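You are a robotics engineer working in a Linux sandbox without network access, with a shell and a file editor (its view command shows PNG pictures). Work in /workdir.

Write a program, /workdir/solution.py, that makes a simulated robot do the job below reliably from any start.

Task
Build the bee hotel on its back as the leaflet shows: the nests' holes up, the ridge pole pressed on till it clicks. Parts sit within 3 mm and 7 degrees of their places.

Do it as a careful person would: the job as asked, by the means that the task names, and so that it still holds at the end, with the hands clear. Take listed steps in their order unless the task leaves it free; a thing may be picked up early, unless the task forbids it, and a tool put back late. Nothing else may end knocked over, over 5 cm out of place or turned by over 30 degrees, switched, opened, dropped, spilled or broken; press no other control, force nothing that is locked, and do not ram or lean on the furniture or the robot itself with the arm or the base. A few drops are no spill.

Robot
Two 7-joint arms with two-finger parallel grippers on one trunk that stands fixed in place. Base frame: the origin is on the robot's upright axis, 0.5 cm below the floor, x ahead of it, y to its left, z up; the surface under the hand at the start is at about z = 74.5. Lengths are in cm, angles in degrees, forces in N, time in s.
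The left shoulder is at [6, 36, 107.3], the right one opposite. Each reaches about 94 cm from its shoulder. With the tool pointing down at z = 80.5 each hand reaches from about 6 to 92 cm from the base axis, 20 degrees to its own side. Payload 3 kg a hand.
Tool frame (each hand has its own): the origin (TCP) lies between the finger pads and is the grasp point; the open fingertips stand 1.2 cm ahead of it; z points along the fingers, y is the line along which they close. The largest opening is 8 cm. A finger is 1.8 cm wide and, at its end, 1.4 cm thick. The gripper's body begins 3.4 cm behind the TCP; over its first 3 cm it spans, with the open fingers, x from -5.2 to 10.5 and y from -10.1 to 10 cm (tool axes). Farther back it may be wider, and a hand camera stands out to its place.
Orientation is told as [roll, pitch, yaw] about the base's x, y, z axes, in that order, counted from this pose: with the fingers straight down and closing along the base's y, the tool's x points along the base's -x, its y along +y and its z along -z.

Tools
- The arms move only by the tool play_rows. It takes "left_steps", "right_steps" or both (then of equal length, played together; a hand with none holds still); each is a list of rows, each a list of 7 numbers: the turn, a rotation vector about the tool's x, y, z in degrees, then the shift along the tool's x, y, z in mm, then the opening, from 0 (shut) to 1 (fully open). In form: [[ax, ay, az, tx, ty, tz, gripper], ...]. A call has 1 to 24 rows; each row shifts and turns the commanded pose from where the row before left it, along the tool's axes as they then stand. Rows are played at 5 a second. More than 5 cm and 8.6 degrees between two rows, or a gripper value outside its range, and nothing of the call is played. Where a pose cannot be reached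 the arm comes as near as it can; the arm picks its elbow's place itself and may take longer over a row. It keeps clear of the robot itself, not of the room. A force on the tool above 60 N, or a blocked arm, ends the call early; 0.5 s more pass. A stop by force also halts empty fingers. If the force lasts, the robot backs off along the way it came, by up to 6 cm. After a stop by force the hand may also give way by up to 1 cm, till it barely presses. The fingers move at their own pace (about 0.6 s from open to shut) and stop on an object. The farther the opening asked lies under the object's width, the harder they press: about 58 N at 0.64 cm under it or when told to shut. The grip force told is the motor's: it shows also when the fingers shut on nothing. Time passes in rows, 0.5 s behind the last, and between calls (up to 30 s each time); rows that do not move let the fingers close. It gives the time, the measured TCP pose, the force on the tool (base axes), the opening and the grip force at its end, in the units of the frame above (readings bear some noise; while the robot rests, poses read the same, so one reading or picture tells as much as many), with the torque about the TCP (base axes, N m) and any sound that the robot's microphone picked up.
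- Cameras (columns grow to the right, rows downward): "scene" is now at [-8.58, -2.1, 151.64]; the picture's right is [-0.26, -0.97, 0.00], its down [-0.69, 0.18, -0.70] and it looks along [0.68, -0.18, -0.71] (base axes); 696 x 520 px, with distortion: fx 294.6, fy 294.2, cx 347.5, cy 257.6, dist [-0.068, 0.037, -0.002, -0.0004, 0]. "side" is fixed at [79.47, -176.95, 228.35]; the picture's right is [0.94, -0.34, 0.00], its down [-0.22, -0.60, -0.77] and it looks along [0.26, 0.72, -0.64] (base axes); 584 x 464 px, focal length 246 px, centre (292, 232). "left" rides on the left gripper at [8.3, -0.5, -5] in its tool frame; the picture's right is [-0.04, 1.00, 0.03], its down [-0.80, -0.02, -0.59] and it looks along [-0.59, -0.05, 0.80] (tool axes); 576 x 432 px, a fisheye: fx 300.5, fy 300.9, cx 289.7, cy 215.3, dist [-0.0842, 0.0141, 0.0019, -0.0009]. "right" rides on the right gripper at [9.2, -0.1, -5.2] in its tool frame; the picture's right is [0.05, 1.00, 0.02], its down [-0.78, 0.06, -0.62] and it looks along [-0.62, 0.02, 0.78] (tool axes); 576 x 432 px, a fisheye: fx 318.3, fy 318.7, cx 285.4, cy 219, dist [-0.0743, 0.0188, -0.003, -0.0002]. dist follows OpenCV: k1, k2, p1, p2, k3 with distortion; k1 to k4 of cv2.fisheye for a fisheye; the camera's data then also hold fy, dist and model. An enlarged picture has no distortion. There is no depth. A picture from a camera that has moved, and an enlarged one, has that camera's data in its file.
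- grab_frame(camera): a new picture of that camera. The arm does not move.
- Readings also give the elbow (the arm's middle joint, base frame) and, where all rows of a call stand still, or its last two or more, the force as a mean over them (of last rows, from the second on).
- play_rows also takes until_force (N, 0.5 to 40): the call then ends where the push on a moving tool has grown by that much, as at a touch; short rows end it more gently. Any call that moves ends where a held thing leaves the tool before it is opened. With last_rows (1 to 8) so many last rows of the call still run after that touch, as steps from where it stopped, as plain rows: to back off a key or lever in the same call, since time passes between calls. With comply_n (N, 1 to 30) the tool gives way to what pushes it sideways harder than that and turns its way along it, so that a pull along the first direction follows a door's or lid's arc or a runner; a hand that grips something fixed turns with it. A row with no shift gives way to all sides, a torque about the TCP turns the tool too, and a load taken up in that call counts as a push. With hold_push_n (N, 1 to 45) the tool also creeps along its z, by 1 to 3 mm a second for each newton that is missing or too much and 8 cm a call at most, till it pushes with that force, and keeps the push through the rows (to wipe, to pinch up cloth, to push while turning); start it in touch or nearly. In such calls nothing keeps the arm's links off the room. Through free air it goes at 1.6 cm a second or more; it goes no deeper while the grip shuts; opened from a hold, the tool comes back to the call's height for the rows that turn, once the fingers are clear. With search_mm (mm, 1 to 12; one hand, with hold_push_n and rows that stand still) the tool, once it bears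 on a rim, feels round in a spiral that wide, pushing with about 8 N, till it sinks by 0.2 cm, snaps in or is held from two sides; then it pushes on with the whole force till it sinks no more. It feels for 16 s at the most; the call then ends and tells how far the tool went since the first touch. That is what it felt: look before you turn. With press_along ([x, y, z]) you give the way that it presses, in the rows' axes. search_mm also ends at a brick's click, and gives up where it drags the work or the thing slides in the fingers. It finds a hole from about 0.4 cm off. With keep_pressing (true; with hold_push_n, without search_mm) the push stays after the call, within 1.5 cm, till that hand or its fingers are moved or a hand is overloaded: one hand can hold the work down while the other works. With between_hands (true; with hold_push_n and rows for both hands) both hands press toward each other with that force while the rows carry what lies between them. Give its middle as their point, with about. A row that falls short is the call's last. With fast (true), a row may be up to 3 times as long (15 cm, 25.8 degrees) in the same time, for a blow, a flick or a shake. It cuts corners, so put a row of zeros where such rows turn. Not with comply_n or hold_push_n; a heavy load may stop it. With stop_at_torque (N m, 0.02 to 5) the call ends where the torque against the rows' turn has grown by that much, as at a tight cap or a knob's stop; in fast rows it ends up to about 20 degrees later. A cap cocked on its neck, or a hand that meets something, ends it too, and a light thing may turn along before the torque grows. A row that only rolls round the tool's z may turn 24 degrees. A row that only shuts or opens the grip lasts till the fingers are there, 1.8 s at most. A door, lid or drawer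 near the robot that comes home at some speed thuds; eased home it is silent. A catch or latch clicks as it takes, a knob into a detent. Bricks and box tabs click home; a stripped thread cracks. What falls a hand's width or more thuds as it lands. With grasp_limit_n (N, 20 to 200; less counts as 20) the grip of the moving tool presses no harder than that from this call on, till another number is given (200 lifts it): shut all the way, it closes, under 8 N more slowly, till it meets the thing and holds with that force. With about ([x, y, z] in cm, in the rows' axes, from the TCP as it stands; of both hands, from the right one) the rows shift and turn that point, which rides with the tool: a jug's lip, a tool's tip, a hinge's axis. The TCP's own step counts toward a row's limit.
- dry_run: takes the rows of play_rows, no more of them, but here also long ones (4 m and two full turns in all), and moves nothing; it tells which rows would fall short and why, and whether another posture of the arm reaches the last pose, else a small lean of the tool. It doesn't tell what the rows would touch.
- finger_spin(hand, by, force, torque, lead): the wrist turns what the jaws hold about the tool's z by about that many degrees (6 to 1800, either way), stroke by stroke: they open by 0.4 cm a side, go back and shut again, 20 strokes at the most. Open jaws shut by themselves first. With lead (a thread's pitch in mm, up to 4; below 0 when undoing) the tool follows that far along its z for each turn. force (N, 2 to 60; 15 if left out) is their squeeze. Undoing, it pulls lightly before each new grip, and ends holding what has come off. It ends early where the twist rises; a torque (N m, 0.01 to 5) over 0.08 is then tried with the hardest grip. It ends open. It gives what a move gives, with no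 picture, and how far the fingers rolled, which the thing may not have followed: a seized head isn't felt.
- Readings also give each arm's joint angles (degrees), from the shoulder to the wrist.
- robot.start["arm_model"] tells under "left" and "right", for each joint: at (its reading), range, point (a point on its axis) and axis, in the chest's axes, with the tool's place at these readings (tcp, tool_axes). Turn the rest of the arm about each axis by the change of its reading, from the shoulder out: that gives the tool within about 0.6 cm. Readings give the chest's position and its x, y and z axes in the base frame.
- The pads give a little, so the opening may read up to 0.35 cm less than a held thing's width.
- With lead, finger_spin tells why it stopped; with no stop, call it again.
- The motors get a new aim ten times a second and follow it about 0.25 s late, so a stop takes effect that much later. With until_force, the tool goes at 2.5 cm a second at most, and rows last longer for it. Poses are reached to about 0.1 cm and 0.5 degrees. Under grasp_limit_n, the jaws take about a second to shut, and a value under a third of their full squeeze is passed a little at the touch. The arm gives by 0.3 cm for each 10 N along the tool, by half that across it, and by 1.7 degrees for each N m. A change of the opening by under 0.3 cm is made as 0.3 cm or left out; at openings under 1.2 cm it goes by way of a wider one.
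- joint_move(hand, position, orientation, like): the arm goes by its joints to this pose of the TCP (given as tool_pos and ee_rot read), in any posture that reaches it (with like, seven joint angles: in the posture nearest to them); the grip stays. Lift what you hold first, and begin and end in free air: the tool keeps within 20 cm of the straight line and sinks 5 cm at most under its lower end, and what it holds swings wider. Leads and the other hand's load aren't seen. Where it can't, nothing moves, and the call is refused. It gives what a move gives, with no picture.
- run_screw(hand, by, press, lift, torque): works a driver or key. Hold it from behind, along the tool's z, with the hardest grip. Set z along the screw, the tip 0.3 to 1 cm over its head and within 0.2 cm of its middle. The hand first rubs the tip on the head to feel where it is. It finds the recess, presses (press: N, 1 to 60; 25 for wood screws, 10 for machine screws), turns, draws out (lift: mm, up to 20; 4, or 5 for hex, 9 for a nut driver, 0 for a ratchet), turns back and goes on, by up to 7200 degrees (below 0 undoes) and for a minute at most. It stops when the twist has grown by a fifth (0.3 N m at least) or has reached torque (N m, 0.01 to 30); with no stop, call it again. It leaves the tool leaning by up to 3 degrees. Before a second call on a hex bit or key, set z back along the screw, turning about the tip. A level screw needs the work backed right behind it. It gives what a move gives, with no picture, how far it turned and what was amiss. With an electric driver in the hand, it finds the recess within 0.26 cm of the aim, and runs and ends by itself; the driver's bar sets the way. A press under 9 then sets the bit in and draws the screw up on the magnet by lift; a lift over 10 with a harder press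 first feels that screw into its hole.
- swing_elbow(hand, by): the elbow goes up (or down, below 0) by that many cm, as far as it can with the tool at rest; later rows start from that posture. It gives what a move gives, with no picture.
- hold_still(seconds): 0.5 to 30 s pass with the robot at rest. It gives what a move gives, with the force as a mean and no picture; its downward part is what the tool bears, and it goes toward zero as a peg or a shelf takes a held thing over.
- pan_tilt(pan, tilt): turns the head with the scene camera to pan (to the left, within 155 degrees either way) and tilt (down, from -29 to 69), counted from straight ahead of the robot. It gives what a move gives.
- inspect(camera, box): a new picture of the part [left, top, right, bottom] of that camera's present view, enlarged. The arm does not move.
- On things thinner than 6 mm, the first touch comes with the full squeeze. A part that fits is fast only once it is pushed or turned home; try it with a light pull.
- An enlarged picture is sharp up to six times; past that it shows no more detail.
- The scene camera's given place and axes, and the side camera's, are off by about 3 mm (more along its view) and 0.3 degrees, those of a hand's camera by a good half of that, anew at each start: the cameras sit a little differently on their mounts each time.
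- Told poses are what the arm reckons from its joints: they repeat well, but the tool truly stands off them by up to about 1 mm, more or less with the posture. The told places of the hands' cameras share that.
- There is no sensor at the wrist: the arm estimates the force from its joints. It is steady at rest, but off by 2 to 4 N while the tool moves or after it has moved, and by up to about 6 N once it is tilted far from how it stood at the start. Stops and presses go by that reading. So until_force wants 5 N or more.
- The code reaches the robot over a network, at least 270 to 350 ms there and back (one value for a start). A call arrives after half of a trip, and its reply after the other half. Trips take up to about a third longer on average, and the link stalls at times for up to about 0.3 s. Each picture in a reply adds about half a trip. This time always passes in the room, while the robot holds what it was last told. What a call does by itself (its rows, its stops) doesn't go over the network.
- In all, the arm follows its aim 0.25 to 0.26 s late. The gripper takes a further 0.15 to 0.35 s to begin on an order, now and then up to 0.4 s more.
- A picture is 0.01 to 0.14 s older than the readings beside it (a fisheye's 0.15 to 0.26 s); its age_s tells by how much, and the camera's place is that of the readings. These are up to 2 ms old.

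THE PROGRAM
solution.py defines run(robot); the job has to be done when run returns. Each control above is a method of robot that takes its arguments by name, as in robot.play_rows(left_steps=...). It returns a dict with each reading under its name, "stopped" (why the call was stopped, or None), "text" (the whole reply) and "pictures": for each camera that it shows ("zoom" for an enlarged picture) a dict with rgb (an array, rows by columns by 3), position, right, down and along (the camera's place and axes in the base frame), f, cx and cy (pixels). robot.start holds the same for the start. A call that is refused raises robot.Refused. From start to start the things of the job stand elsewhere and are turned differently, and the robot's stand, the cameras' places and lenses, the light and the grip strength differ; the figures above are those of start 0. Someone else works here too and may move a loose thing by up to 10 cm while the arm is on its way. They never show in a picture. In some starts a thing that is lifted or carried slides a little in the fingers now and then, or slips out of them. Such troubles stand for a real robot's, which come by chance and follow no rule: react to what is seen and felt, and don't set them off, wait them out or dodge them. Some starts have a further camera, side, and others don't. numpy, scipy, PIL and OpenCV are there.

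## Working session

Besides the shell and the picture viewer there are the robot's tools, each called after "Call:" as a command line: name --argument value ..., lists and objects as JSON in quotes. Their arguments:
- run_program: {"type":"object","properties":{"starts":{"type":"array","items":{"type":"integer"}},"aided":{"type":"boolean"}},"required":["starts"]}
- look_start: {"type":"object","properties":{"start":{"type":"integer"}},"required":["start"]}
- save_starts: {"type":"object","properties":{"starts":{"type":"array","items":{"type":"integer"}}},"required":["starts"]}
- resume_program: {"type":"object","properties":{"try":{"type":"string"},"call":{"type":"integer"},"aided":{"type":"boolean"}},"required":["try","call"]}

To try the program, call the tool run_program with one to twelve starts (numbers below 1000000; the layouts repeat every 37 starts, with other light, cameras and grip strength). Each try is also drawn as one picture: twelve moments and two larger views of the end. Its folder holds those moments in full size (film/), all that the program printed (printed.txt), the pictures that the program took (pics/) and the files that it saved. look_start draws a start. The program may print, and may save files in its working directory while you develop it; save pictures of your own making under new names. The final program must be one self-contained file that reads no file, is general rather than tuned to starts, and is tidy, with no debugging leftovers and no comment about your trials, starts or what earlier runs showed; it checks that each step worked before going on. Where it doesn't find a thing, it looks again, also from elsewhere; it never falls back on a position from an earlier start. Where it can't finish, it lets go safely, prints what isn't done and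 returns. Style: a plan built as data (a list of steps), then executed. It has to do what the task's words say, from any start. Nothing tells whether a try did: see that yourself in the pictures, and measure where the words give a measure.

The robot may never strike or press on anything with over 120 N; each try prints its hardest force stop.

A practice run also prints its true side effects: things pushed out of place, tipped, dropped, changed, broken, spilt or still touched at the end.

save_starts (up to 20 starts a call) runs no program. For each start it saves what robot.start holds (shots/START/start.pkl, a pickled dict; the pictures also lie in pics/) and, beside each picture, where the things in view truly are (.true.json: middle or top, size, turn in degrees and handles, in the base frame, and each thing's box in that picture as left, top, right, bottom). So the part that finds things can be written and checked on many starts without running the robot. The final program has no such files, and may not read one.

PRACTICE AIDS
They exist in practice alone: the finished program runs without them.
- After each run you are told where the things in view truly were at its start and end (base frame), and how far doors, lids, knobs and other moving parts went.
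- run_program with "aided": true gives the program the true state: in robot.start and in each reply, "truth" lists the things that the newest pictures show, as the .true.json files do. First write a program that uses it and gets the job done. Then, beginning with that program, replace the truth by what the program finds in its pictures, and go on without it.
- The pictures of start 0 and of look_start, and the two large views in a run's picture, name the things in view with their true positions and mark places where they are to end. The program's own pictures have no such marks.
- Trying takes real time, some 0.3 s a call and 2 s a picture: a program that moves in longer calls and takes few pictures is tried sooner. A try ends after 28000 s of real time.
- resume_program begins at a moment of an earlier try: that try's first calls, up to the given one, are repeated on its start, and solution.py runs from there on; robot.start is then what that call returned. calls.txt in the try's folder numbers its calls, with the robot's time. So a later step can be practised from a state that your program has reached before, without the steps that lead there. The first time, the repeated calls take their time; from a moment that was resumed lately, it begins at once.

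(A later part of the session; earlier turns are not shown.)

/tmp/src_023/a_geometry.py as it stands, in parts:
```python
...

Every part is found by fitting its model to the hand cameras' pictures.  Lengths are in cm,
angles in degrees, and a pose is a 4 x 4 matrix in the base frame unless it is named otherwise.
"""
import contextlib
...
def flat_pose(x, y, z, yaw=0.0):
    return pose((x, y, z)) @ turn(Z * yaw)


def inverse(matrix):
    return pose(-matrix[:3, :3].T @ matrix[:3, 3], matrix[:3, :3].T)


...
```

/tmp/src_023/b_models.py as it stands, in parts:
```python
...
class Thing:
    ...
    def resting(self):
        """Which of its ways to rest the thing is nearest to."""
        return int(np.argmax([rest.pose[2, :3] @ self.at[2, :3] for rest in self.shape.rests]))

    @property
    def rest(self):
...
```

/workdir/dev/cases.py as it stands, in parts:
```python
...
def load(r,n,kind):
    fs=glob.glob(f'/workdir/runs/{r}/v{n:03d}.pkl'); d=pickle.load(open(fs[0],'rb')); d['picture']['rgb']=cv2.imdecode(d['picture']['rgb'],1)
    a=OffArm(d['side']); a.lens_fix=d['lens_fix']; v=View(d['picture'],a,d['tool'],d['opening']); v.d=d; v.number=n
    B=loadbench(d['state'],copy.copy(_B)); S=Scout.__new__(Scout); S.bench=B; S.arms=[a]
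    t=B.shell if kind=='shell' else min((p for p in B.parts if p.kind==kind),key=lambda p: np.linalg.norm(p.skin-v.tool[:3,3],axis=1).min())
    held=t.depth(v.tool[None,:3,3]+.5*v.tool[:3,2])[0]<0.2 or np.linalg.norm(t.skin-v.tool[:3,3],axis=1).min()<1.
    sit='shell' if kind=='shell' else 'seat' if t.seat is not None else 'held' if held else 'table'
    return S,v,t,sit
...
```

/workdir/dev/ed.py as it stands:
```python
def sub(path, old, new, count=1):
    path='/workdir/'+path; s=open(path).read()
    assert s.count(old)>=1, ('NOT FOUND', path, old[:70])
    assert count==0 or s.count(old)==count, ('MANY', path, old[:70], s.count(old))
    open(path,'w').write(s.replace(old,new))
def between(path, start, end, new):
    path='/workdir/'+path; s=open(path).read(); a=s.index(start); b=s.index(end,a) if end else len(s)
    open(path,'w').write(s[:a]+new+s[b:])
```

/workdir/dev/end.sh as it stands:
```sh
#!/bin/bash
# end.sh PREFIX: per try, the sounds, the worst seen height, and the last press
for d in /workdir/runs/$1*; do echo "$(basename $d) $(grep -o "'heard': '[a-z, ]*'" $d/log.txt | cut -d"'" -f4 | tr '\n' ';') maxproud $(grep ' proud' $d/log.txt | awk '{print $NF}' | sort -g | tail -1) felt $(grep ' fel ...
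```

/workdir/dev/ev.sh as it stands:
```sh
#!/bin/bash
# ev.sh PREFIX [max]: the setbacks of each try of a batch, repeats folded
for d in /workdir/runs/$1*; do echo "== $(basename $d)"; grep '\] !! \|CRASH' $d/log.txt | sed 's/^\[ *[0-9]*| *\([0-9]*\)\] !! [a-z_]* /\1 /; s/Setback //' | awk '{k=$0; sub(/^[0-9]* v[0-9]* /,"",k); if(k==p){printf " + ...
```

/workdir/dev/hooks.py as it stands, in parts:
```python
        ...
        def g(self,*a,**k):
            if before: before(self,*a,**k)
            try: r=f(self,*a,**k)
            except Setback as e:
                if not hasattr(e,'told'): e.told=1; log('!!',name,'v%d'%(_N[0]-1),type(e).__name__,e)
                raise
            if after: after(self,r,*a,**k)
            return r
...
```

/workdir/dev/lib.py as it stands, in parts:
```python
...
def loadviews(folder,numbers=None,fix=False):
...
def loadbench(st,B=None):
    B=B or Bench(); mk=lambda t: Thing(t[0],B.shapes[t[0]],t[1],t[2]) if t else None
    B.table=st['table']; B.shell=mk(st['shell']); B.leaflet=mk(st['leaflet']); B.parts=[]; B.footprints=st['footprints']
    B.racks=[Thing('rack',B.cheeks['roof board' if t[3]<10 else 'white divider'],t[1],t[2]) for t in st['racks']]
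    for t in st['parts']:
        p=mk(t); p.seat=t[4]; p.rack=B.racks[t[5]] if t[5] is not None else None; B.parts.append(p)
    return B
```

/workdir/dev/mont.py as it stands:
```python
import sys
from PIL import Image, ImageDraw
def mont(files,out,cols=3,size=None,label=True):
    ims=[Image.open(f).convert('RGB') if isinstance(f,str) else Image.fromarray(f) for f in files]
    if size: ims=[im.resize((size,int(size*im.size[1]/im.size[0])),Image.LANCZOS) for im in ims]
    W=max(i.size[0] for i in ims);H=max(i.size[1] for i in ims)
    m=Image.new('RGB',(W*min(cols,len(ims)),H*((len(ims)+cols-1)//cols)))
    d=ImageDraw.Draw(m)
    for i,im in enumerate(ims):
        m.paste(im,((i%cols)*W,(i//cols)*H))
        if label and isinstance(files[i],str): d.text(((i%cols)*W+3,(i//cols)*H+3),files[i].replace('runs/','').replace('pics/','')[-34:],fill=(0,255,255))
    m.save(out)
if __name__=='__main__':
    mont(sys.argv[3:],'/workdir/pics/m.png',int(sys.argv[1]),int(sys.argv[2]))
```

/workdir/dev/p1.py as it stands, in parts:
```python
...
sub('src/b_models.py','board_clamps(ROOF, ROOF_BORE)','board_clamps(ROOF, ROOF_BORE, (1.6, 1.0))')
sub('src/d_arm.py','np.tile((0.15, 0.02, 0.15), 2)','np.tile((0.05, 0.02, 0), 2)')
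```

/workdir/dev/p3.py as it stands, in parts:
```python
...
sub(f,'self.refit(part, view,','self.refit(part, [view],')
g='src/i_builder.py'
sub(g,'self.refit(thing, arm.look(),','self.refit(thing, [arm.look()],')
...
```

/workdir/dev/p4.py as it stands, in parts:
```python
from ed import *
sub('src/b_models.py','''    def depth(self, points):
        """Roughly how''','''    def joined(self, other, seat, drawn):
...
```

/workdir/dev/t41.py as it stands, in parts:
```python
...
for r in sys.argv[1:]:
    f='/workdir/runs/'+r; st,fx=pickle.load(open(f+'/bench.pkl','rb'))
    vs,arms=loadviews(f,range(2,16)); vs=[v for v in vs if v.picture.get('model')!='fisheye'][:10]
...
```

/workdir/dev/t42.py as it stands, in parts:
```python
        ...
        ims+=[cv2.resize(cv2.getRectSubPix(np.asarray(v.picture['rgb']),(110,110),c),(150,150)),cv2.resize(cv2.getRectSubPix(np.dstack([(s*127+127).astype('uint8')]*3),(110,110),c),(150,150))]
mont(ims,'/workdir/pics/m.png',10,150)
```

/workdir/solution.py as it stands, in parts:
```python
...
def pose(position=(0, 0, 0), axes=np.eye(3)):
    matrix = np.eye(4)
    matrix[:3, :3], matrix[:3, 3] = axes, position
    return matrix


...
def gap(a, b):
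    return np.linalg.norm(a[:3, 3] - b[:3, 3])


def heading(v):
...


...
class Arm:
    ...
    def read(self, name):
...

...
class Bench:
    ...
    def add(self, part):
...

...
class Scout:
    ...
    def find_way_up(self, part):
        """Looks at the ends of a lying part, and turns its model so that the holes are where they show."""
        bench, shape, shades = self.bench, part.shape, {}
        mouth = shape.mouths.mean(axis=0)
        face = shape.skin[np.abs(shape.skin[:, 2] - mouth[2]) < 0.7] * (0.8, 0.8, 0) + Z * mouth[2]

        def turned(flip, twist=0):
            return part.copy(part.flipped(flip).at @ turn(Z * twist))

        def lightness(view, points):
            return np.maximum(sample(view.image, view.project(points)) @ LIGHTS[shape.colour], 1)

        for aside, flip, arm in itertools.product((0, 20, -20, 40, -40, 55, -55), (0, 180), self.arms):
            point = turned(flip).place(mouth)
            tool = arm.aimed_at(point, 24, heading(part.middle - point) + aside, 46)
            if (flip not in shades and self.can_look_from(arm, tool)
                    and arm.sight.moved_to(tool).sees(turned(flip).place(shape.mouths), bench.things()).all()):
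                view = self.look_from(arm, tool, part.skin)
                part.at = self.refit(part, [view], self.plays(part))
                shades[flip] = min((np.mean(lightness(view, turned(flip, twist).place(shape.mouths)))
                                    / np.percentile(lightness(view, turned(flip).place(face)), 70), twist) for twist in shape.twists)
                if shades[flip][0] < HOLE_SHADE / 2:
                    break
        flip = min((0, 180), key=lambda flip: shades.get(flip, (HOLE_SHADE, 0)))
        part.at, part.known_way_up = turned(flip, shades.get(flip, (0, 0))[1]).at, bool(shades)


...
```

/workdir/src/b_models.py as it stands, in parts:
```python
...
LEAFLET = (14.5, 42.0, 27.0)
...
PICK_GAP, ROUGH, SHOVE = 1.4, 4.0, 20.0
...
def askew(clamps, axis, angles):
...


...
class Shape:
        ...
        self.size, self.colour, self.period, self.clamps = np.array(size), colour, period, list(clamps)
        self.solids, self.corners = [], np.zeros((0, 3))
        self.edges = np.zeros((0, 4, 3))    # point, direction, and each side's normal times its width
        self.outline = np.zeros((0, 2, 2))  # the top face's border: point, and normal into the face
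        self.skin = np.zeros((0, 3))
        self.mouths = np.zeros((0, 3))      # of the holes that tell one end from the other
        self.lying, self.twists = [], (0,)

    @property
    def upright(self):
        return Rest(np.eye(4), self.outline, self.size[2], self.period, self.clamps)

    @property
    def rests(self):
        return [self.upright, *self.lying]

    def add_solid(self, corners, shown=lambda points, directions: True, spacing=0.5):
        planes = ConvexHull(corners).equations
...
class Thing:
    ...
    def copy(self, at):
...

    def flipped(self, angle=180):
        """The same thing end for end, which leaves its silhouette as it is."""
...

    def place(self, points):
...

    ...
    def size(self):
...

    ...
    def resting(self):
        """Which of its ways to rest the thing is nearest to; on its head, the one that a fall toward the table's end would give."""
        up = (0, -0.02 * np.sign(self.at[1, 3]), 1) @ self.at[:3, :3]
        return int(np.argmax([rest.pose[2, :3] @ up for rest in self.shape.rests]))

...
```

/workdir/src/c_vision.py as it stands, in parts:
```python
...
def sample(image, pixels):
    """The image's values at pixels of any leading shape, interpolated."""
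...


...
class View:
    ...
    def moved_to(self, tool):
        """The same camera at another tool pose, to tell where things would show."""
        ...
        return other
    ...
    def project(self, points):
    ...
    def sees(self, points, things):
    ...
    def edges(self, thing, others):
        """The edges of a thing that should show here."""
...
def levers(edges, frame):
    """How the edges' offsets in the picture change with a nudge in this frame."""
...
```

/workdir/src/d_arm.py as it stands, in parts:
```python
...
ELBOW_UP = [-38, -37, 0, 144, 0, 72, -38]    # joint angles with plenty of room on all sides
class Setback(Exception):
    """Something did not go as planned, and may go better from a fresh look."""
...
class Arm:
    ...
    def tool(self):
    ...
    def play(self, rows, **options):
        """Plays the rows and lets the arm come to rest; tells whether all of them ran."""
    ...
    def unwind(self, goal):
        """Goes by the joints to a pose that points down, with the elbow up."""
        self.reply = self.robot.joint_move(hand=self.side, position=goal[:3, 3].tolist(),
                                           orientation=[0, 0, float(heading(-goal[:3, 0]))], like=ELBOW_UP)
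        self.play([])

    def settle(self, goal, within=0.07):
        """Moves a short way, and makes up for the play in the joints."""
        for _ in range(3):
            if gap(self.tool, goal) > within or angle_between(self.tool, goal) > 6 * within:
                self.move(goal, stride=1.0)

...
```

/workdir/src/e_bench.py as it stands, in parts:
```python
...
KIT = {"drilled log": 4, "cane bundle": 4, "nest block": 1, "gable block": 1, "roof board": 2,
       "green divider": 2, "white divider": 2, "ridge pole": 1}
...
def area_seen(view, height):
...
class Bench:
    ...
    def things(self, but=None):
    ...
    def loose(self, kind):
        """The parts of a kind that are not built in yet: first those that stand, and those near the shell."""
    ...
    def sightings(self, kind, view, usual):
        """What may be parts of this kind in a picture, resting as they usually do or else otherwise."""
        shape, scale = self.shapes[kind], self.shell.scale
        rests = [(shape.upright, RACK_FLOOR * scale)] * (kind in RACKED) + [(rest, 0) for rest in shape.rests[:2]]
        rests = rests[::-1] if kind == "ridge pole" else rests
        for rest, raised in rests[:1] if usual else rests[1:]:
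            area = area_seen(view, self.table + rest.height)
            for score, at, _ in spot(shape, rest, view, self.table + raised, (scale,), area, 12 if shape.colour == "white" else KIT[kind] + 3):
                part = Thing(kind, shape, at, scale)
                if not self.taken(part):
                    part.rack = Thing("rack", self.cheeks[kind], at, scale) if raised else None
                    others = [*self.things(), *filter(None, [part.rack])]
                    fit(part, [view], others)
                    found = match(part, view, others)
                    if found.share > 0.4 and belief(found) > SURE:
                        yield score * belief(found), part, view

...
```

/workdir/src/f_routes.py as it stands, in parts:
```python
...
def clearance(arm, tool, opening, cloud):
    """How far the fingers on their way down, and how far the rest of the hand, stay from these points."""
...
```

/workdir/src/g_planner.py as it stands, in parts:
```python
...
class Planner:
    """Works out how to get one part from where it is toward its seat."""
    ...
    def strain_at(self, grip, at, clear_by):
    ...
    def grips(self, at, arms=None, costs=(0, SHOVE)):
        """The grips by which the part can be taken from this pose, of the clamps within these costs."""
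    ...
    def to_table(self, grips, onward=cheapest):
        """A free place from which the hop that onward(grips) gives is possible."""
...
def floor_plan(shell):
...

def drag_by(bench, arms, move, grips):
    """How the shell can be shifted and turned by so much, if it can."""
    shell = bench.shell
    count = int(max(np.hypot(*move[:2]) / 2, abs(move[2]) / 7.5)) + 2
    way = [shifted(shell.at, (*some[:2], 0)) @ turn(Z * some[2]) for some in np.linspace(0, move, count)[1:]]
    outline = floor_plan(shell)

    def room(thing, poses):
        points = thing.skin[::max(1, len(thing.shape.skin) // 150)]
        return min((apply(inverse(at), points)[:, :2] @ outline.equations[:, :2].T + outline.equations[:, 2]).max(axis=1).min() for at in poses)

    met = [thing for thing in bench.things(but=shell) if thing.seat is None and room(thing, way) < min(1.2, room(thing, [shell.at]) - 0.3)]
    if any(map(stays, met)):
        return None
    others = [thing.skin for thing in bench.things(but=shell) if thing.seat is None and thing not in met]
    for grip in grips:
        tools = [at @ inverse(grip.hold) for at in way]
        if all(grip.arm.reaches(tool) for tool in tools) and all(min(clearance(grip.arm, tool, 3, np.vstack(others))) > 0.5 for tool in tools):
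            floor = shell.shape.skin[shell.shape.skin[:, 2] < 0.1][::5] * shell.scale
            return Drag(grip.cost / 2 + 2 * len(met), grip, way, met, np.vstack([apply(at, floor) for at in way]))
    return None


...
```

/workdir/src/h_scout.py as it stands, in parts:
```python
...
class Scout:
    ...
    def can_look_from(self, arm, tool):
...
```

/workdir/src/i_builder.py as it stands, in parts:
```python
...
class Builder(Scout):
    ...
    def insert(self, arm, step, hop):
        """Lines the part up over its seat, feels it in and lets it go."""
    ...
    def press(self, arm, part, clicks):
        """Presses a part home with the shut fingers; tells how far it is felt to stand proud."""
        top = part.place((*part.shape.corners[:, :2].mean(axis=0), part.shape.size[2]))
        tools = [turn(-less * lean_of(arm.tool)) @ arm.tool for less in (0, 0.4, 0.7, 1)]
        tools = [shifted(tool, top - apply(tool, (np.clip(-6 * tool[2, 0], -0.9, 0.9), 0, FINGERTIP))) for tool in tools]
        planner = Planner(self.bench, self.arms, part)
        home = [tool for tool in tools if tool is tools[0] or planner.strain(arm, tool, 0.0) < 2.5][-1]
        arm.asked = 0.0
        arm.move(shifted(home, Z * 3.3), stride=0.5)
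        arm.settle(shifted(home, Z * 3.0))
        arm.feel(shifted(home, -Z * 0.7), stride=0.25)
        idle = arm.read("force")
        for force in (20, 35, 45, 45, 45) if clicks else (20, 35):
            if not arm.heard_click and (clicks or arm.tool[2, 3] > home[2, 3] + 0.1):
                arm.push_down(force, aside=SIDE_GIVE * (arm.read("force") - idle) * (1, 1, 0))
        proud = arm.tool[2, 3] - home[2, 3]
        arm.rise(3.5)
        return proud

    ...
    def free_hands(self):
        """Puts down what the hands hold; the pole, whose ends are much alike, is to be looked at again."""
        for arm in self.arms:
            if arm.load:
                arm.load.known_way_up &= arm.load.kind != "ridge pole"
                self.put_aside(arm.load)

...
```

```bash
cd /workdir/dev && cat > /tmp/q.py <<'EOF'
import sys; sys.path.insert(0,'/workdir/dev')
from lib import *
vs,arms=loadviews('/workdir/runs/025_start249',[116],fix=True); arms=list(arms.values())
B=loadbench(vs[-1].d['state']); p=B.loose('ridge pole')[0]; p.at=flat_pose(52,-38,B.table,0); p.at=p.flipped().at; p.known_way_up=True
P=Planner(B,arms,p); print(p.resting,p.stands); g=P.grips(p.at); print(len(g))
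for x in g[:10]: print(x.arm.side,round(x.cost,1),x.clamp.cost,inverse(x.hold)[:3,2],(p.at@inverse(x.hold))[:3,2])
print(P.to_table(g))
EOF
python /tmp/q.py | cut -c1-150
```

```text
7 False
10
right 2.7 0.0 [ 0.   -0.75  0.66] [ 0.   -0.75 -0.66]
right 4.7 2.0 [ 0.   -0.75  0.66] [ 0.   -0.75 -0.66]
right 7.2 4.5 [-0.17 -0.75  0.63] [ 0.17 -0.75 -0.63]
right 7.2 4.5 [ 0.17 -0.75  0.63] [-0.17 -0.75 -0.63]
right 7.7 5.0 [-0.33 -0.75  0.57] [ 0.33 -0.75 -0.57]
right 8.6 5.0 [ 0.33 -0.75  0.57] [-0.33 -0.75 -0.57]
right 11.7 9.0 [-0.33 -0.75  0.57] [ 0.33 -0.75 -0.57]
right 12.2 9.0 [ 0.33 -0.75  0.57] [-0.33 -0.75 -0.57]
right 12.3 9.0 [-0.33 -0.75  0.57] [ 0.33 -0.75 -0.57]
right 12.8 9.0 [ 0.33 -0.75  0.57] [-0.33 -0.75 -0.57]
None
```

```bash
cd /workdir && python - <<'EOF'
import sys; sys.path.insert(0,'/workdir/dev')
from ed import *
between('src/b_models.py','''        """Which of its ways to rest the thing''','''    @property
    def rest(self)''','''        """Which of its ways to rest the thing is nearest to."""
        return int(np.argmax([rest.pose[2, :3] @ self.at[2, :3] for rest in self.shape.rests]))

''')
sub('src/i_builder.py','''                arm.load.known_way_up &= arm.load.kind != "ridge pole"
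''','')
sub('src/i_builder.py','''        """Puts down what the hands hold; the pole, whose ends are much alike, is to be looked at again."""
''','')
EOF
dev/build.sh dev/hooks.py && python -c "import ast;ast.parse(open('/workdir/solution.py').read())"
```

```text
2170 solution.py
```

Call:
run_program --starts '[252,253,254,255,256,257,258]'

```text
start 252: the program ran to its end; ended at 1020 s after 461 calls; force stops 0; side effects: none; picture: runs/026_start252/film.png
truly, at the start (base frame, cm): bee hotel shell middle [60.3, -13.7, 76.9], turned -178.0 degrees; slotted divider middle [59.7, 24.0, 77.0], turned 170.0 degrees; slotted divider middle [60.4, 28.1, 77.0], turned 170.0 degrees; slotted divider middle [61.1, 32.3, 77.0], turned 170.0 degrees; slotted divider middle [61.8, 36.4, 77.0], turned 170.0 degrees; drilled log middle [53.2, -40.3, 77.2], turned 0.0 degrees; cane bundle middle [74.1, -57.5, 77.2], turned 8.0 degrees; drilled log middle [78.7, -18.9, 77.2], turned 142.0 degrees; cane bundle middle [81.9, -41.2, 77.2], turned 134.0 degrees; slotted nest block middle [47.8, -43.0, 77.2], turned -162.0 degrees; cane bundle middle [56.9, -52.8, 77.2], turned 67.0 degrees; drilled log middle [49.2, -53.0, 77.2], turned -13.0 degrees; cane bundle middle [68.2, -39.8, 77.2], turned 8.0 degrees; drilled log middle [61.9, -37.4, 77.2], turned -92.0 degrees; gable block middle [76.5, 19.5, 76.2], turned 177.0 degrees; roof board middle [66.9, 10.7, 78.6], turned -11.0 degrees
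truly, at the end (base frame, cm): bee hotel shell middle [60.3, -13.8, 76.9], turned -178.0 degrees; slotted divider middle [60.3, -12.6, 77.6], turned -178.0 degrees; slotted divider middle [60.1, -7.5, 77.6], turned -178.0 degrees; slotted divider middle [57.7, -10.1, 77.6], turned 92.0 degrees; slotted divider middle [62.7, -10.0, 77.6], turned 92.0 degrees; drilled log middle [55.4, -15.2, 78.7], turned -50.0 degrees; cane bundle middle [60.0, -5.0, 78.7], turned -43.0 degrees; drilled log middle [65.0, -5.0, 78.7], turned 58.0 degrees; cane bundle middle [60.3, -15.0, 78.7], turned 136.0 degrees; slotted nest block middle [60.2, -10.0, 78.7], turned -179.0 degrees; cane bundle middle [65.3, -10.1, 78.7], turned -103.0 degrees; drilled log middle [65.3, -15.0, 78.7], turned 121.0 degrees; cane bundle middle [55.0, -10.1, 78.7], turned -164.0 degrees; drilled log middle [55.0, -5.2, 78.7], turned 58.0 degrees; gable block middle [60.5, -20.8, 77.6], turned -178.0 degrees; roof board middle [66.6, -20.7, 79.3], turned -148.0 degrees
The bee hotel is built.

start 253: the program ran to its end; ended at 1115 s after 499 calls; force stops 0; side effects: none; picture: runs/026_start253/film.png
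truly, at the start (base frame, cm): bee hotel shell middle [72.5, 3.1, 77.8], turned -72.0 degrees; slotted divider middle [64.3, 25.0, 77.9], turned 102.0 degrees; slotted divider middle [56.5, 23.4, 77.9], turned 102.0 degrees; slotted divider middle [60.4, 24.2, 77.9], turned 102.0 degrees; slotted divider middle [52.6, 22.6, 77.9], turned 102.0 degrees; drilled log middle [92.8, -30.0, 78.1], turned 27.0 degrees; cane bundle middle [59.8, -27.0, 78.1], turned -49.0 degrees; drilled log middle [74.3, -14.2, 78.1], turned 48.0 degrees; cane bundle middle [53.1, 6.6, 78.1], turned -49.0 degrees; slotted nest block middle [55.5, -10.5, 78.1], turned -71.0 degrees; cane bundle middle [73.1, -21.8, 78.1], turned -57.0 degrees; drilled log middle [87.3, -16.0, 78.1], turned 125.0 degrees; cane bundle middle [61.3, -38.5, 78.1], turned 20.0 degrees; drilled log middle [78.9, -30.6, 78.1], turned -102.0 degrees; gable block middle [76.2, 37.2, 77.1], turned 159.0 degrees; roof board middle [54.0, 38.2, 79.4], turned 112.0 degrees
truly, at the end (base frame, cm): bee hotel shell middle [63.2, 3.1, 77.8], turned -102.0 degrees; slotted divider middle [57.5, 4.3, 78.5], turned 78.0 degrees; slotted divider middle [62.1, 3.3, 78.5], turned 78.0 degrees; slotted divider middle [60.3, 6.2, 78.5], turned 168.0 degrees; slotted divider middle [59.3, 1.5, 78.5], turned 168.0 degrees; drilled log middle [65.6, 7.4, 79.5], turned -42.0 degrees; cane bundle middle [60.8, 8.5, 79.5], turned -117.0 degrees; drilled log middle [56.2, 9.5, 79.5], turned 47.0 degrees; cane bundle middle [58.8, -0.9, 79.5], turned -117.0 degrees; slotted nest block middle [59.8, 3.8, 79.5], turned 78.0 degrees; cane bundle middle [64.6, 2.7, 79.5], turned -159.0 degrees; drilled log middle [54.0, 0.3, 79.5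], turned -12.0 degrees; cane bundle middle [55.2, 4.9, 79.5], turned -99.0 degrees; drilled log middle [63.5, -1.9, 79.5], turned -101.0 degrees; gable block middle [69.8, 1.7, 78.5], turned -102.0 degrees; roof board middle [68.7, -4.1, 80.0], turned 48.0 degrees
The bee hotel is built.

start 254: the program ran to its end; ended at 1061 s after 482 calls; force stops 0; side effects: none; picture: runs/026_start254/film.png
truly, at the start (base frame, cm): bee hotel shell middle [61.9, -7.1, 76.3], turned -104.0 degrees; slotted divider middle [60.2, 35.0, 76.4], turned 160.0 degrees; slotted divider middle [61.5, 38.6, 76.4], turned -20.0 degrees; slotted divider middle [62.8, 42.1, 76.4], turned 160.0 degrees; slotted divider middle [59.0, 31.5, 76.4], turned -20.0 degrees; drilled log middle [74.3, -32.8, 76.6], turned -47.0 degrees; cane bundle middle [67.0, -24.5, 76.6], turned 30.0 degrees; drilled log middle [78.3, -24.3, 76.6], turned -156.0 degrees; cane bundle middle [82.4, -1.9, 76.6], turned 27.0 degrees; slotted nest block middle [56.3, -27.3, 76.6], turned 92.0 degrees; cane bundle middle [47.3, -39.1, 76.6], turned 164.0 degrees; drilled log middle [55.6, -35.5, 76.6], turned 41.0 degrees; cane bundle middle [50.5, -48.9, 76.6], turned 98.0 degrees; drilled log middle [62.3, -31.8, 76.6], turned 102.0 degrees; gable block middle [78.6, 30.8, 75.7], turned -57.0 degrees; roof board middle [62.3, 16.7, 77.9], turned 147.0 degrees
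truly, at the end (base frame, cm): bee hotel shell middle [59.5, 1.0, 76.3], turned -103.0 degrees; slotted divider middle [58.4, 1.3, 77.0], turned 77.0 degrees; slotted divider middle [54.1, 2.3, 77.0], turned -103.0 degrees; slotted divider middle [56.8, 4.0, 77.0], turned 167.0 degrees; slotted divider middle [55.7, -0.4, 77.0], turned -13.0 degrees; drilled log middle [61.6, 5.0, 77.9], turned -132.0 degrees; cane bundle middle [60.5, 0.7, 77.9], turned -103.0 degrees; drilled log middle [53.0, 7.1, 77.9], turned -162.0 degrees; cane bundle middle [55.3, -2.5, 77.9], turned -70.0 degrees; slotted nest block middle [56.3, 1.7, 77.9], turned -103.0 degrees; cane bundle middle [57.3, 6.2, 77.9], turned 108.0 degrees; drilled log middle [59.5, -3.6, 77.9], turned 45.0 degrees; cane bundle middle [52.0, 2.9, 77.9], turned -12.0 degrees; drilled log middle [50.9, -1.6, 77.9], turned 15.0 degrees; gable block middle [65.7, -0.4, 77.0], turned -103.0 degrees; roof board middle [64.6, -5.8, 78.4], turned 47.0 degrees
The bee hotel is built.

start 255: the program ran to its end; ended at 1058 s after 482 calls; force stops 0; side effects: none; picture: runs/026_start255/film.png
truly, at the start (base frame, cm): bee hotel shell middle [71.2, -1.2, 77.0], turned -85.0 degrees; slotted divider middle [55.8, 17.3, 77.1], turned 94.0 degrees; slotted divider middle [59.8, 17.6, 77.1], turned 94.0 degrees; slotted divider middle [63.8, 17.9, 77.1], turned 94.0 degrees; slotted divider middle [67.9, 18.2, 77.1], turned 94.0 degrees; drilled log middle [80.8, -18.7, 77.3], turned -63.0 degrees; cane bundle middle [61.5, -33.2, 77.3], turned -99.0 degrees; drilled log middle [68.4, -20.3, 77.3], turned -155.0 degrees; cane bundle middle [75.9, -40.0, 77.3], turned 69.0 degrees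; slotted nest block middle [76.8, -25.1, 77.3], turned -94.0 degrees; cane bundle middle [54.1, -18.0, 77.3], turned 46.0 degrees; drilled log middle [52.8, -10.9, 77.3], turned 136.0 degrees; cane bundle middle [75.6, -47.7, 77.3], turned -115.0 degrees; drilled log middle [59.9, -45.3, 77.3], turned 29.0 degrees; gable block middle [79.8, 28.3, 76.3], turned 74.0 degrees; roof board middle [58.5, 42.1, 78.7], turned 120.0 degrees
truly, at the end (base frame, cm): bee hotel shell middle [62.3, -3.5, 77.0], turned -54.0 degrees; slotted divider middle [57.5, -7.1, 77.7], turned 126.0 degrees; slotted divider middle [60.9, -7.6, 77.7], turned 37.0 degrees; slotted divider middle [58.0, -3.7, 77.7], turned 36.0 degrees; drilled log middle [66.1, -6.6, 78.7], turned -173.0 degrees; cane bundle middle [63.2, -2.9, 78.7], turned -175.0 degrees; drilled log middle [52.7, -4.5, 78.7], turned 128.0 degrees; cane bundle middle [56.6, -1.8, 78.7], turned 52.0 degrees; slotted nest block middle [59.5, -5.7, 78.7], turned -53.0 degrees; cane bundle middle [62.4, -9.5, 78.7], turned 81.0 degrees; drilled log middle [58.5, -12.3, 78.7], turned 95.0 degrees; cane bundle middle [55.6, -8.5, 78.7], turned -174.0 degrees; drilled log middle [60.6, 1.0, 78.7], turned 4.0 degrees; gable block middle [67.7, 0.4, 77.7], turned -54.0 degrees; roof board middle [71.3, -4.2, 79.3], turned 96.0 degrees; roof board middle [64.3, 5.3, 79.3], turned 156.0 degrees
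The bee hotel is built.

start 256: the program ran to its end; ended at 1132 s after 521 calls; force stops 0; side effects: none; picture: runs/026_start256/film.png
truly, at the start (base frame, cm): bee hotel shell middle [69.0, -10.5, 77.3], turned 96.0 degrees; slotted divider middle [66.2, 13.9, 77.4], turned 85.0 degrees; slotted divider middle [58.7, 14.5, 77.4], turned 85.0 degrees; slotted divider middle [62.4, 14.2, 77.4], turned 85.0 degrees; slotted divider middle [54.9, 14.8, 77.4], turned 85.0 degrees; drilled log middle [50.5, -3.8, 77.5], turned 171.0 degrees; cane bundle middle [54.3, -30.1, 77.5], turned 73.0 degrees; drilled log middle [48.8, -16.8, 77.5], turned 98.0 degrees; cane bundle middle [56.7, -21.9, 77.5], turned -12.0 degrees; slotted nest block middle [72.0, -43.2, 77.5], turned 32.0 degrees; cane bundle middle [58.3, -49.0, 77.5], turned -125.0 degrees; drilled log middle [68.5, -32.6, 77.5], turned 47.0 degrees; cane bundle middle [85.1, -32.4, 77.5], turned -101.0 degrees; drilled log middle [78.6, -24.2, 77.5], turned 43.0 degrees; gable block middle [78.2, 29.2, 76.6], turned 37.0 degrees; roof board middle [58.2, 32.0, 78.8], turned 138.0 degrees
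truly, at the end (base frame, cm): bee hotel shell middle [65.2, -10.5, 77.3], turned 96.0 degrees; slotted divider middle [66.3, -10.4, 77.9], turned 96.0 degrees; slotted divider middle [68.3, -8.0, 77.9], turned -174.0 degrees; slotted divider middle [68.7, -12.5, 77.9], turned 6.0 degrees; drilled log middle [72.6, -5.3, 78.9], turned -141.0 degrees; cane bundle middle [64.1, -10.7, 78.9], turned -51.0 degrees; drilled log middle [63.7, -6.3, 78.9], turned 157.0 degrees; cane bundle middle [68.1, -5.6, 78.9], turned 35.0 degrees; slotted nest block middle [68.5, -10.2, 78.9], turned 96.0 degrees; cane bundle middle [73.1, -9.7, 78.9], turned -80.0 degrees; drilled log middle [64.4, -15.2, 78.9], turned 93.0 degrees; cane bundle middle [68.9, -14.8, 78.9], turned -24.0 degrees; drilled log middle [73.5, -14.3, 78.9], turned 95.0 degrees; gable block middle [58.8, -11.2, 77.9], turned 96.0 degrees; roof board middle [58.2, -5.6, 79.4], turned -114.0 degrees; roof board middle [59.3, -16.7, 79.4], turned 126.0 degrees
The bee hotel is built.

start 257: the program ran to its end; ended at 1062 s after 485 calls; force stops 0; side effects: none; picture: runs/026_start257/film.png
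truly, at the start (base frame, cm): bee hotel shell middle [70.7, -26.7, 76.9], turned -17.0 degrees; slotted divider middle [63.2, -3.3, 77.0], turned -105.0 degrees; slotted divider middle [67.0, -4.4, 77.0], turned 75.0 degrees; slotted divider middle [55.6, -1.2, 77.0], turned -105.0 degrees; slotted divider middle [59.4, -2.3, 77.0], turned 75.0 degrees; drilled log middle [51.3, -42.8, 77.2], turned 137.0 degrees; cane bundle middle [71.9, -67.8, 77.2], turned -151.0 degrees; drilled log middle [46.8, -52.0, 77.2], turned -179.0 degrees; cane bundle middle [56.5, -61.8, 77.2], turned -175.0 degrees; slotted nest block middle [47.1, -61.4, 77.2], turned 70.0 degrees; cane bundle middle [66.8, -43.7, 77.2], turned 87.0 degrees; drilled log middle [50.6, -20.1, 77.2], turned 167.0 degrees; cane bundle middle [41.1, -53.5, 77.2], turned -77.0 degrees; drilled log middle [64.6, -57.7, 77.2], turned 132.0 degrees; gable block middle [87.9, 7.8, 76.2], turned 3.0 degrees; roof board middle [61.2, 17.5, 78.6], turned 107.0 degrees
truly, at the end (base frame, cm): bee hotel shell middle [55.0, -24.6, 76.9], turned 12.0 degrees; slotted divider middle [55.2, -25.7, 77.6], turned -168.0 degrees; slotted divider middle [56.2, -30.3, 77.6], turned 12.0 degrees; slotted divider middle [53.4, -28.5, 77.6], turned -78.0 degrees; slotted divider middle [58.0, -27.5, 77.6], turned 102.0 degrees; drilled log middle [52.0, -33.7, 78.6], turned 129.0 degrees; cane bundle middle [56.7, -32.7, 78.6], turned -167.0 degrees; drilled log middle [61.3, -31.6, 78.6], turned -168.0 degrees; cane bundle middle [51.2, -29.0, 78.6], turned -173.0 degrees; slotted nest block middle [55.7, -28.0, 78.6], turned 12.0 degrees; cane bundle middle [60.3, -27.1, 78.6], turned 69.0 degrees; drilled log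 middle [50.1, -24.5, 78.6], turned -137.0 degrees; cane bundle middle [54.6, -23.4, 78.6], turned -67.0 degrees; drilled log middle [59.4, -22.5, 78.6], turned 133.0 degrees; gable block middle [53.6, -18.1, 77.6], turned 12.0 degrees; roof board middle [59.2, -16.8, 79.1], turned -18.0 degrees
The bee hotel is built.

start 258: the program ran to its end; ended at 1023 s after 464 calls; force stops 0; side effects: none; picture: runs/026_start258/film.png
truly, at the start (base frame, cm): bee hotel shell middle [68.6, -7.5, 76.8], turned -76.0 degrees; slotted divider middle [64.4, 12.4, 76.9], turned 112.0 degrees; slotted divider middle [67.9, 13.8, 76.9], turned -68.0 degrees; slotted divider middle [60.8, 10.9, 76.9], turned -68.0 degrees; slotted divider middle [57.3, 9.5, 76.9], turned 112.0 degrees; drilled log middle [80.0, -24.4, 77.1], turned 32.0 degrees; cane bundle middle [54.0, -26.1, 77.1], turned 156.0 degrees; drilled log middle [88.7, -19.0, 77.1], turned 86.0 degrees; cane bundle middle [60.5, -51.0, 77.1], turned 173.0 degrees; slotted nest block middle [61.1, -44.6, 77.1], turned -161.0 degrees; cane bundle middle [68.7, -32.0, 77.1], turned -158.0 degrees; drilled log middle [56.4, -34.9, 77.1], turned -176.0 degrees; cane bundle middle [52.1, -9.0, 77.1], turned -51.0 degrees; drilled log middle [71.5, -42.0, 77.1], turned 22.0 degrees; gable block middle [83.4, 31.2, 76.2], turned 117.0 degrees; roof board middle [56.7, 31.4, 78.4], turned 57.0 degrees
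truly, at the end (base frame, cm): bee hotel shell middle [61.8, -10.0, 76.8], turned -46.0 degrees; slotted divider middle [61.0, -10.8, 77.5], turned 134.0 degrees; slotted divider middle [57.8, -13.9, 77.5], turned -46.0 degrees; slotted divider middle [57.8, -10.7, 77.5], turned -136.0 degrees; slotted divider middle [61.0, -14.0, 77.5], turned 44.0 degrees; drilled log middle [59.4, -18.8, 78.5], turned -13.0 degrees; cane bundle middle [62.6, -9.3, 78.5], turned 78.0 degrees; drilled log middle [65.9, -12.4, 78.5], turned -104.0 degrees; cane bundle middle [56.1, -15.5, 78.5], turned 105.0 degrees; slotted nest block middle [59.5, -12.4, 78.5], turned 134.0 degrees; cane bundle middle [56.2, -8.9, 78.5], turned -169.0 degrees; drilled log middle [53.0, -12.1, 78.5], turned 136.0 degrees; cane bundle middle [62.5, -15.6, 78.5], turned -91.0 degrees; drilled log middle [59.6, -5.9, 78.5], turned -18.0 degrees; gable block middle [66.4, -5.6, 77.5], turned -46.0 degrees; roof board middle [62.7, -1.5, 79.0], turned 165.0 degrees
The bee hotel is built.
```

```bash
cd /workdir && dev/ev.sh 026 | grep -v '^$' | cut -c1-170; dev/end.sh 026 | cut -c1-200; ls runs/026_start252 | grep -v '^v[0-9]'; ls runs/026_start252/film; df -h /workdir | tail -1; cd dev; cat > t46.py <<'EOF'
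# the leaflet laid flat, from the survey's pictures
from lib import *
ims=[]
for r in sys.argv[1:]:
    f='/workdir/runs/'+r; st,fx=pickle.load(open(f+'/bench.pkl','rb')); B=loadbench(st)
    vs,arms=loadviews(f,range(2,18)); d,w,h=LEAFLET
    a,b=np.meshgrid(np.linspace(.5,-.5,520),np.linspace(1,0,380)); P=B.leaflet.place(np.dstack([b*d,a*w,b*h]))
    def worth(v):
        px=v.project(P[::20,::20]); return v.sees(P[::20,::20].reshape(-1,3),[]).mean()**2*np.linalg.norm(px[0,0]-px[-1,-1])
    v=max(vs,key=worth); im=sample(np.asarray(v.picture['rgb']),v.project(P)).copy(); cv2.putText(im,r[-3:],(3,18),0,.6,(255,0,0),2); ims.append(im)
mont(ims,'/workdir/pics/m.png',3,520)
EOF
python t46.py 026_start252 026_start253 026_start255 026_start256 026_start257 026_start258
```

```text
== 026_start252
== 026_start253
== 026_start254
== 026_start255
== 026_start256
760 v102 Lost the gable block is not where it should be
901 v121 the roof board stuck on its way down
== 026_start257
== 026_start258
026_start252 snap; maxproud 0.07 felt 0.18  {'hold_push_n': 20} ( F [-2.4 -0.5 20. ]  real 1274
026_start253 snap; maxproud 0.06 felt 0.10  {'hold_push_n': 20} ( F [-3.8  4.1 20.4]  real 1439
026_start254 snap; maxproud 0.05 felt -0.00  {'until_force': 8.0} ( F [ 0.2 -0.6  1.4]  real 1382
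026_start255 snap; maxproud 0.10 felt 0.25  {'until_force': 8.0} ( F [ 1.  -0.7 -0.7]  real 1332
026_start256 snap; maxproud 0.06 felt 0.09  {'hold_push_n': 45} ( F [-8.6 -3.8 45.3]  real 1391
026_start257 snap; maxproud 0.05 felt 0.02  {'hold_push_n': 35} ( F [-7.2 -0.1 35.6]  real 1326
026_start258 snap; maxproud 0.04 felt 0.04  {'hold_push_n': 45} ( F [-4.8 -2.1 45.4]  real 1365
bench.pkl
calls.txt
film
film.png
log.txt
pics
printed.txt
solution.py
00_0s.png
01_25s.png
02_72s.png
03_103s.png
04_167s.png
05_244s.png
06_314s.png
07_436s.png
08_541s.png
09_673s.png
10_929s.png
11_1020s.png
/dev/vda        252G  8.5G   73G  11% /
```

View /workdir/pics/m.png

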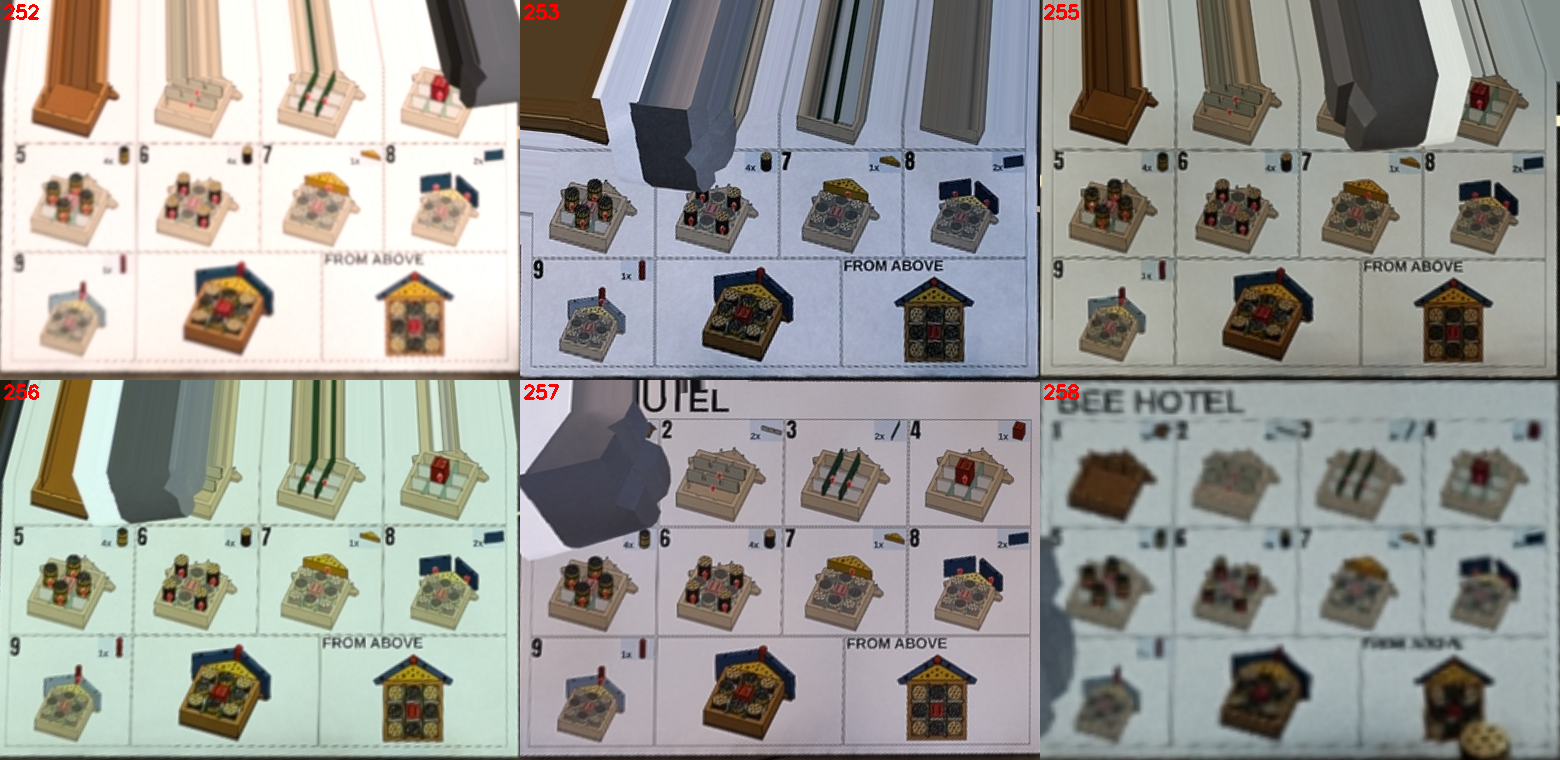

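```bash
cd /workdir && python - <<'EOF'
import sys; sys.path.insert(0,'/workdir/dev')
from ed import *
sub('src/i_builder.py','''        for force in (20, 35, 45, 45, 45) if clicks else (20, 35):
            if not arm.heard_click and (clicks or arm.tool[2, 3] > home[2, 3] + 0.1):
''','''        for force in (20, 35, 45, 45, 45):
            if clicks and not arm.heard_click or force < 40 and arm.tool[2, 3] > home[2, 3] + 0.1:
''')
between('src/d_arm.py','''        self.reply = self.robot.joint_move(''','''    def settle(''','''        with contextlib.suppress(self.robot.Refused):
            self.robot.joint_move(hand=self.side, position=goal[:3, 3].tolist(),
                                  orientation=[0, 0, float(heading(-goal[:3, 0]))], like=ELBOW_UP)
        self.play([])
        if gap(self.tool, goal) > 4:
            raise Setback(f"the {self.side} arm did not get out of the way")

''')
EOF
dev/build.sh; python - <<'EOF'
import ast,re,collections
s=open('/workdir/solution.py').read(); t=ast.parse(s)
words=collections.Counter(re.findall(r'[A-Za-z_]\w*',re.sub(r'""".*?"""|#[^\n]*','',s,flags=re.S)))
names=set()
for n in ast.walk(t):
    if isinstance(n,(ast.FunctionDef,ast.ClassDef)): names.add(n.name)
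    if isinstance(n,ast.Name) and isinstance(n.ctx,ast.Store): names.add(n.id)
    if isinstance(n,ast.Attribute) and isinstance(n.ctx,ast.Store): names.add(n.attr)
    if isinstance(n,ast.alias): names.add(n.asname or n.name)
print('once:',[n for n in names if words[n]<2])
for f in ast.walk(t):
    if isinstance(f,ast.FunctionDef):
        st={n.id for n in ast.walk(f) if isinstance(n,ast.Name) and isinstance(n.ctx,ast.Store)}|{a.arg for a in f.args.args}
        ld={n.id for n in ast.walk(f) if isinstance(n,ast.Name) and isinstance(n.ctx,ast.Load)}
        if st-ld-{'_','self'}: print(f.name,st-ld-{'_','self'})
L=s.split('\n'); print('long',[(i+1,len(l)) for i,l in enumerate(L) if len(l)>140]); print(re.findall(r'print\(.*',s))
EOF
```

```text
2100 solution.py
once: ['run']
upright_only {'points'}
drag_by {'arms'}
long [(134, 143), (667, 143), (1139, 143), (1403, 143), (1534, 144), (1542, 143)]
['print(f"The hands may not be clear: {trouble}.")', 'print("The bee hotel is built.")', 'print(f"Stopped, as {trouble}. Not built in: {\', \'.join(step.kind for step in left)}.")']
```

```bash
cd /workdir && sed -i 's/drag_by(bench, arms, move, grips)/drag_by(bench, move, grips)/' src/g_planner.py && awk 'length>132{print FILENAME":"FNR": "$0}' src/*.py
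```

```text
src/b_models.py:33:     return [clamp._replace(cost=max(clamp.cost, ROUGH) + angle / 30, askew=axis * angle * way, slack=PICK_GAP + max(angle / 18, angle / 7 - 4))
src/c_vision.py:186:                 rows = np.c_[levers(edges, frame), np.sum(edges.pulls * (edges.points - thing.at[:3, 3]), axis=1), -levers(edges, view.camera)]
src/c_vision.py:280:         turns, places = turns[best] * Rotation.from_rotvec(steps[:, 3:] * 4 / (shape.size.sum() - shape.size)), places[best] + steps[:, :3]
src/e_bench.py:163:             for score, at, _ in spot(shape, rest, view, self.table + raised, (scale,), area, 12 if shape.colour == "white" else KIT[kind] + 3):
src/g_planner.py:91:         grips = [grip for grip in grips if np.isfinite(grip.cost) and (not grip.clamp.askew.any() or self.room(swung(part, grip)) > 0.4)]
src/g_planner.py:112:             if grip.clamp.cost < ROUGH and -0.45 < way[2] < 0.25 and len(hops) < 2 and np.isfinite(self.strain_at(grip, at, PICK_GAP)):
src/g_planner.py:144:                     hops.append(cheapest(Hop(grip.cost + self.strain_at(grip, at, PICK_GAP) + extra, grip, "table", at) for grip in grips[:8]))
src/g_planner.py:253:         fetches = [max((np.linalg.norm((part.middle - arm.shoulder)[:2]) for part in bench.loose(step.kind)), default=0) for arm in arms]
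src/g_planner.py:275:         return min((apply(inverse(at), points)[:, :2] @ outline.equations[:, :2].T + outline.equations[:, 2]).max(axis=1).min() for at in poses)
src/g_planner.py:277:     met = [thing for thing in bench.things(but=shell) if thing.seat is None and room(thing, way) < min(1.2, room(thing, [shell.at]) - 0.3)]
src/g_planner.py:283:         if all(grip.arm.reaches(tool) for tool in tools) and all(min(clearance(grip.arm, tool, 3, np.vstack(others))) > 0.5 for tool in tools):
src/h_scout.py:201:             if flip not in shades and self.can_look_from(arm, tool) and arm.sight.moved_to(tool).sees(mouths, self.bench.things()).all():
src/h_scout.py:204:                 shades[flip] = min((hole_shade(part.copy(part.flipped(flip).at @ turn(Z * twist)), view), twist) for twist in shape.twists)
```

```bash
cd /workdir && python - <<'EOF'
import sys; sys.path.insert(0,'/workdir/dev')
from ed import *
sub('src/b_models.py','askew=axis * angle * way, slack=','askew=axis * angle * way,\n                           slack=')
sub('src/c_vision.py','''                rows = np.c_[levers(edges, frame), np.sum(edges.pulls * (edges.points - thing.at[:3, 3]), axis=1), -levers(edges, view.camera)]
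                traced.append((view, edges, rows))
''','''                growth = np.sum(edges.pulls * (edges.points - thing.at[:3, 3]), axis=1)
                traced.append((view, edges, np.c_[levers(edges, frame), growth, -levers(edges, view.camera)]))
''')
sub('src/c_vision.py','''        turns, places = turns[best] * Rotation.from_rotvec(steps[:, 3:] * 4 / (shape.size.sum() - shape.size)), places[best] + steps[:, :3]
''','''        turns = turns[best] * Rotation.from_rotvec(steps[:, 3:] * 4 / (shape.size.sum() - shape.size))
        places = places[best] + steps[:, :3]
''')
sub('src/e_bench.py','''            area = area_seen(view, self.table + rest.height)
''','''            area, count = area_seen(view, self.table + rest.height), 12 if shape.colour == "white" else KIT[kind] + 3
''')
sub('src/e_bench.py','(scale,), area, 12 if shape.colour == "white" else KIT[kind] + 3):','(scale,), area, count):')
sub('src/g_planner.py','if np.isfinite(grip.cost) and (not grip.clamp.askew.any()','if np.isfinite(grip.cost)\n                 and (not grip.clamp.askew.any()')
sub('src/g_planner.py','''            if grip.clamp.cost < ROUGH and -0.45 < way[2] < 0.25 and len(hops) < 2 and np.isfinite(self.strain_at(grip, at, PICK_GAP)):
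''','''            if (grip.clamp.cost < ROUGH and -0.45 < way[2] < 0.25 and len(hops) < 2
                    and np.isfinite(self.strain_at(grip, at, PICK_GAP))):
''')
sub('src/g_planner.py','grip, "table", at) for grip in grips[:8]))','grip, "table", at)\n                                         for grip in grips[:8]))')
sub('src/g_planner.py','default=0) for arm in arms]','default=0)\n                   for arm in arms]')
sub('src/g_planner.py','''    outline = floor_plan(shell)

    def room''','''    sides = floor_plan(shell).equations

    def room''')
sub('src/g_planner.py','@ outline.equations[:, :2].T + outline.equations[:, 2]).max(axis=1).min() for at in poses)','@ sides[:, :2].T + sides[:, 2]).max(axis=1).min() for at in poses)')
between('src/g_planner.py','    met = [thing for thing in bench.things','            floor = shell.shape.skin','''    around = [thing for thing in bench.things(but=shell) if thing.seat is None]
    met = [thing for thing in around if room(thing, way) < min(1.2, room(thing, [shell.at]) - 0.3)]
    if any(map(stays, met)):
        return None
    others = np.vstack([thing.skin for thing in around if thing not in met])
    for grip in grips:
        tools = [at @ inverse(grip.hold) for at in way]
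        if all(map(grip.arm.reaches, tools)) and all(min(clearance(grip.arm, tool, 3, others)) > 0.5 for tool in tools):
''')
sub('src/h_scout.py','''            if flip not in shades and self.can_look_from(arm, tool) and arm.sight.moved_to(tool).sees(mouths, self.bench.things()).all():
''','''            if (flip not in shades and self.can_look_from(arm, tool)
                    and arm.sight.moved_to(tool).sees(mouths, self.bench.things()).all()):
''')
sub('src/h_scout.py','view), twist) for twist in shape.twists)','view), twist)\n                                   for twist in shape.twists)')
sub('src/a_geometry.py','''Every part is found by fitting its model to the hand cameras' pictures.  Lengths are in cm,
angles in degrees, and a pose is a 4 x 4 matrix in the base frame unless it is named otherwise.
''','''PLAN lists the steps and Builder carries them out.  Every part is found by fitting its model to
the hand cameras' pictures, and is checked in its seat before the next one is fetched.  Lengths are
in cm, angles in degrees, and a pose is a 4 x 4 matrix in the base frame unless it is named otherwise.
''')
EOF
dev/build.sh dev/hooks.py; cd dev; OMP_NUM_THREADS=1 python t10.py L/34 | cut -c1-200
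```

```text
2183 solution.py
L/34 29s [-6.  4.] -30 left [] | gaL5 ri>h2
```

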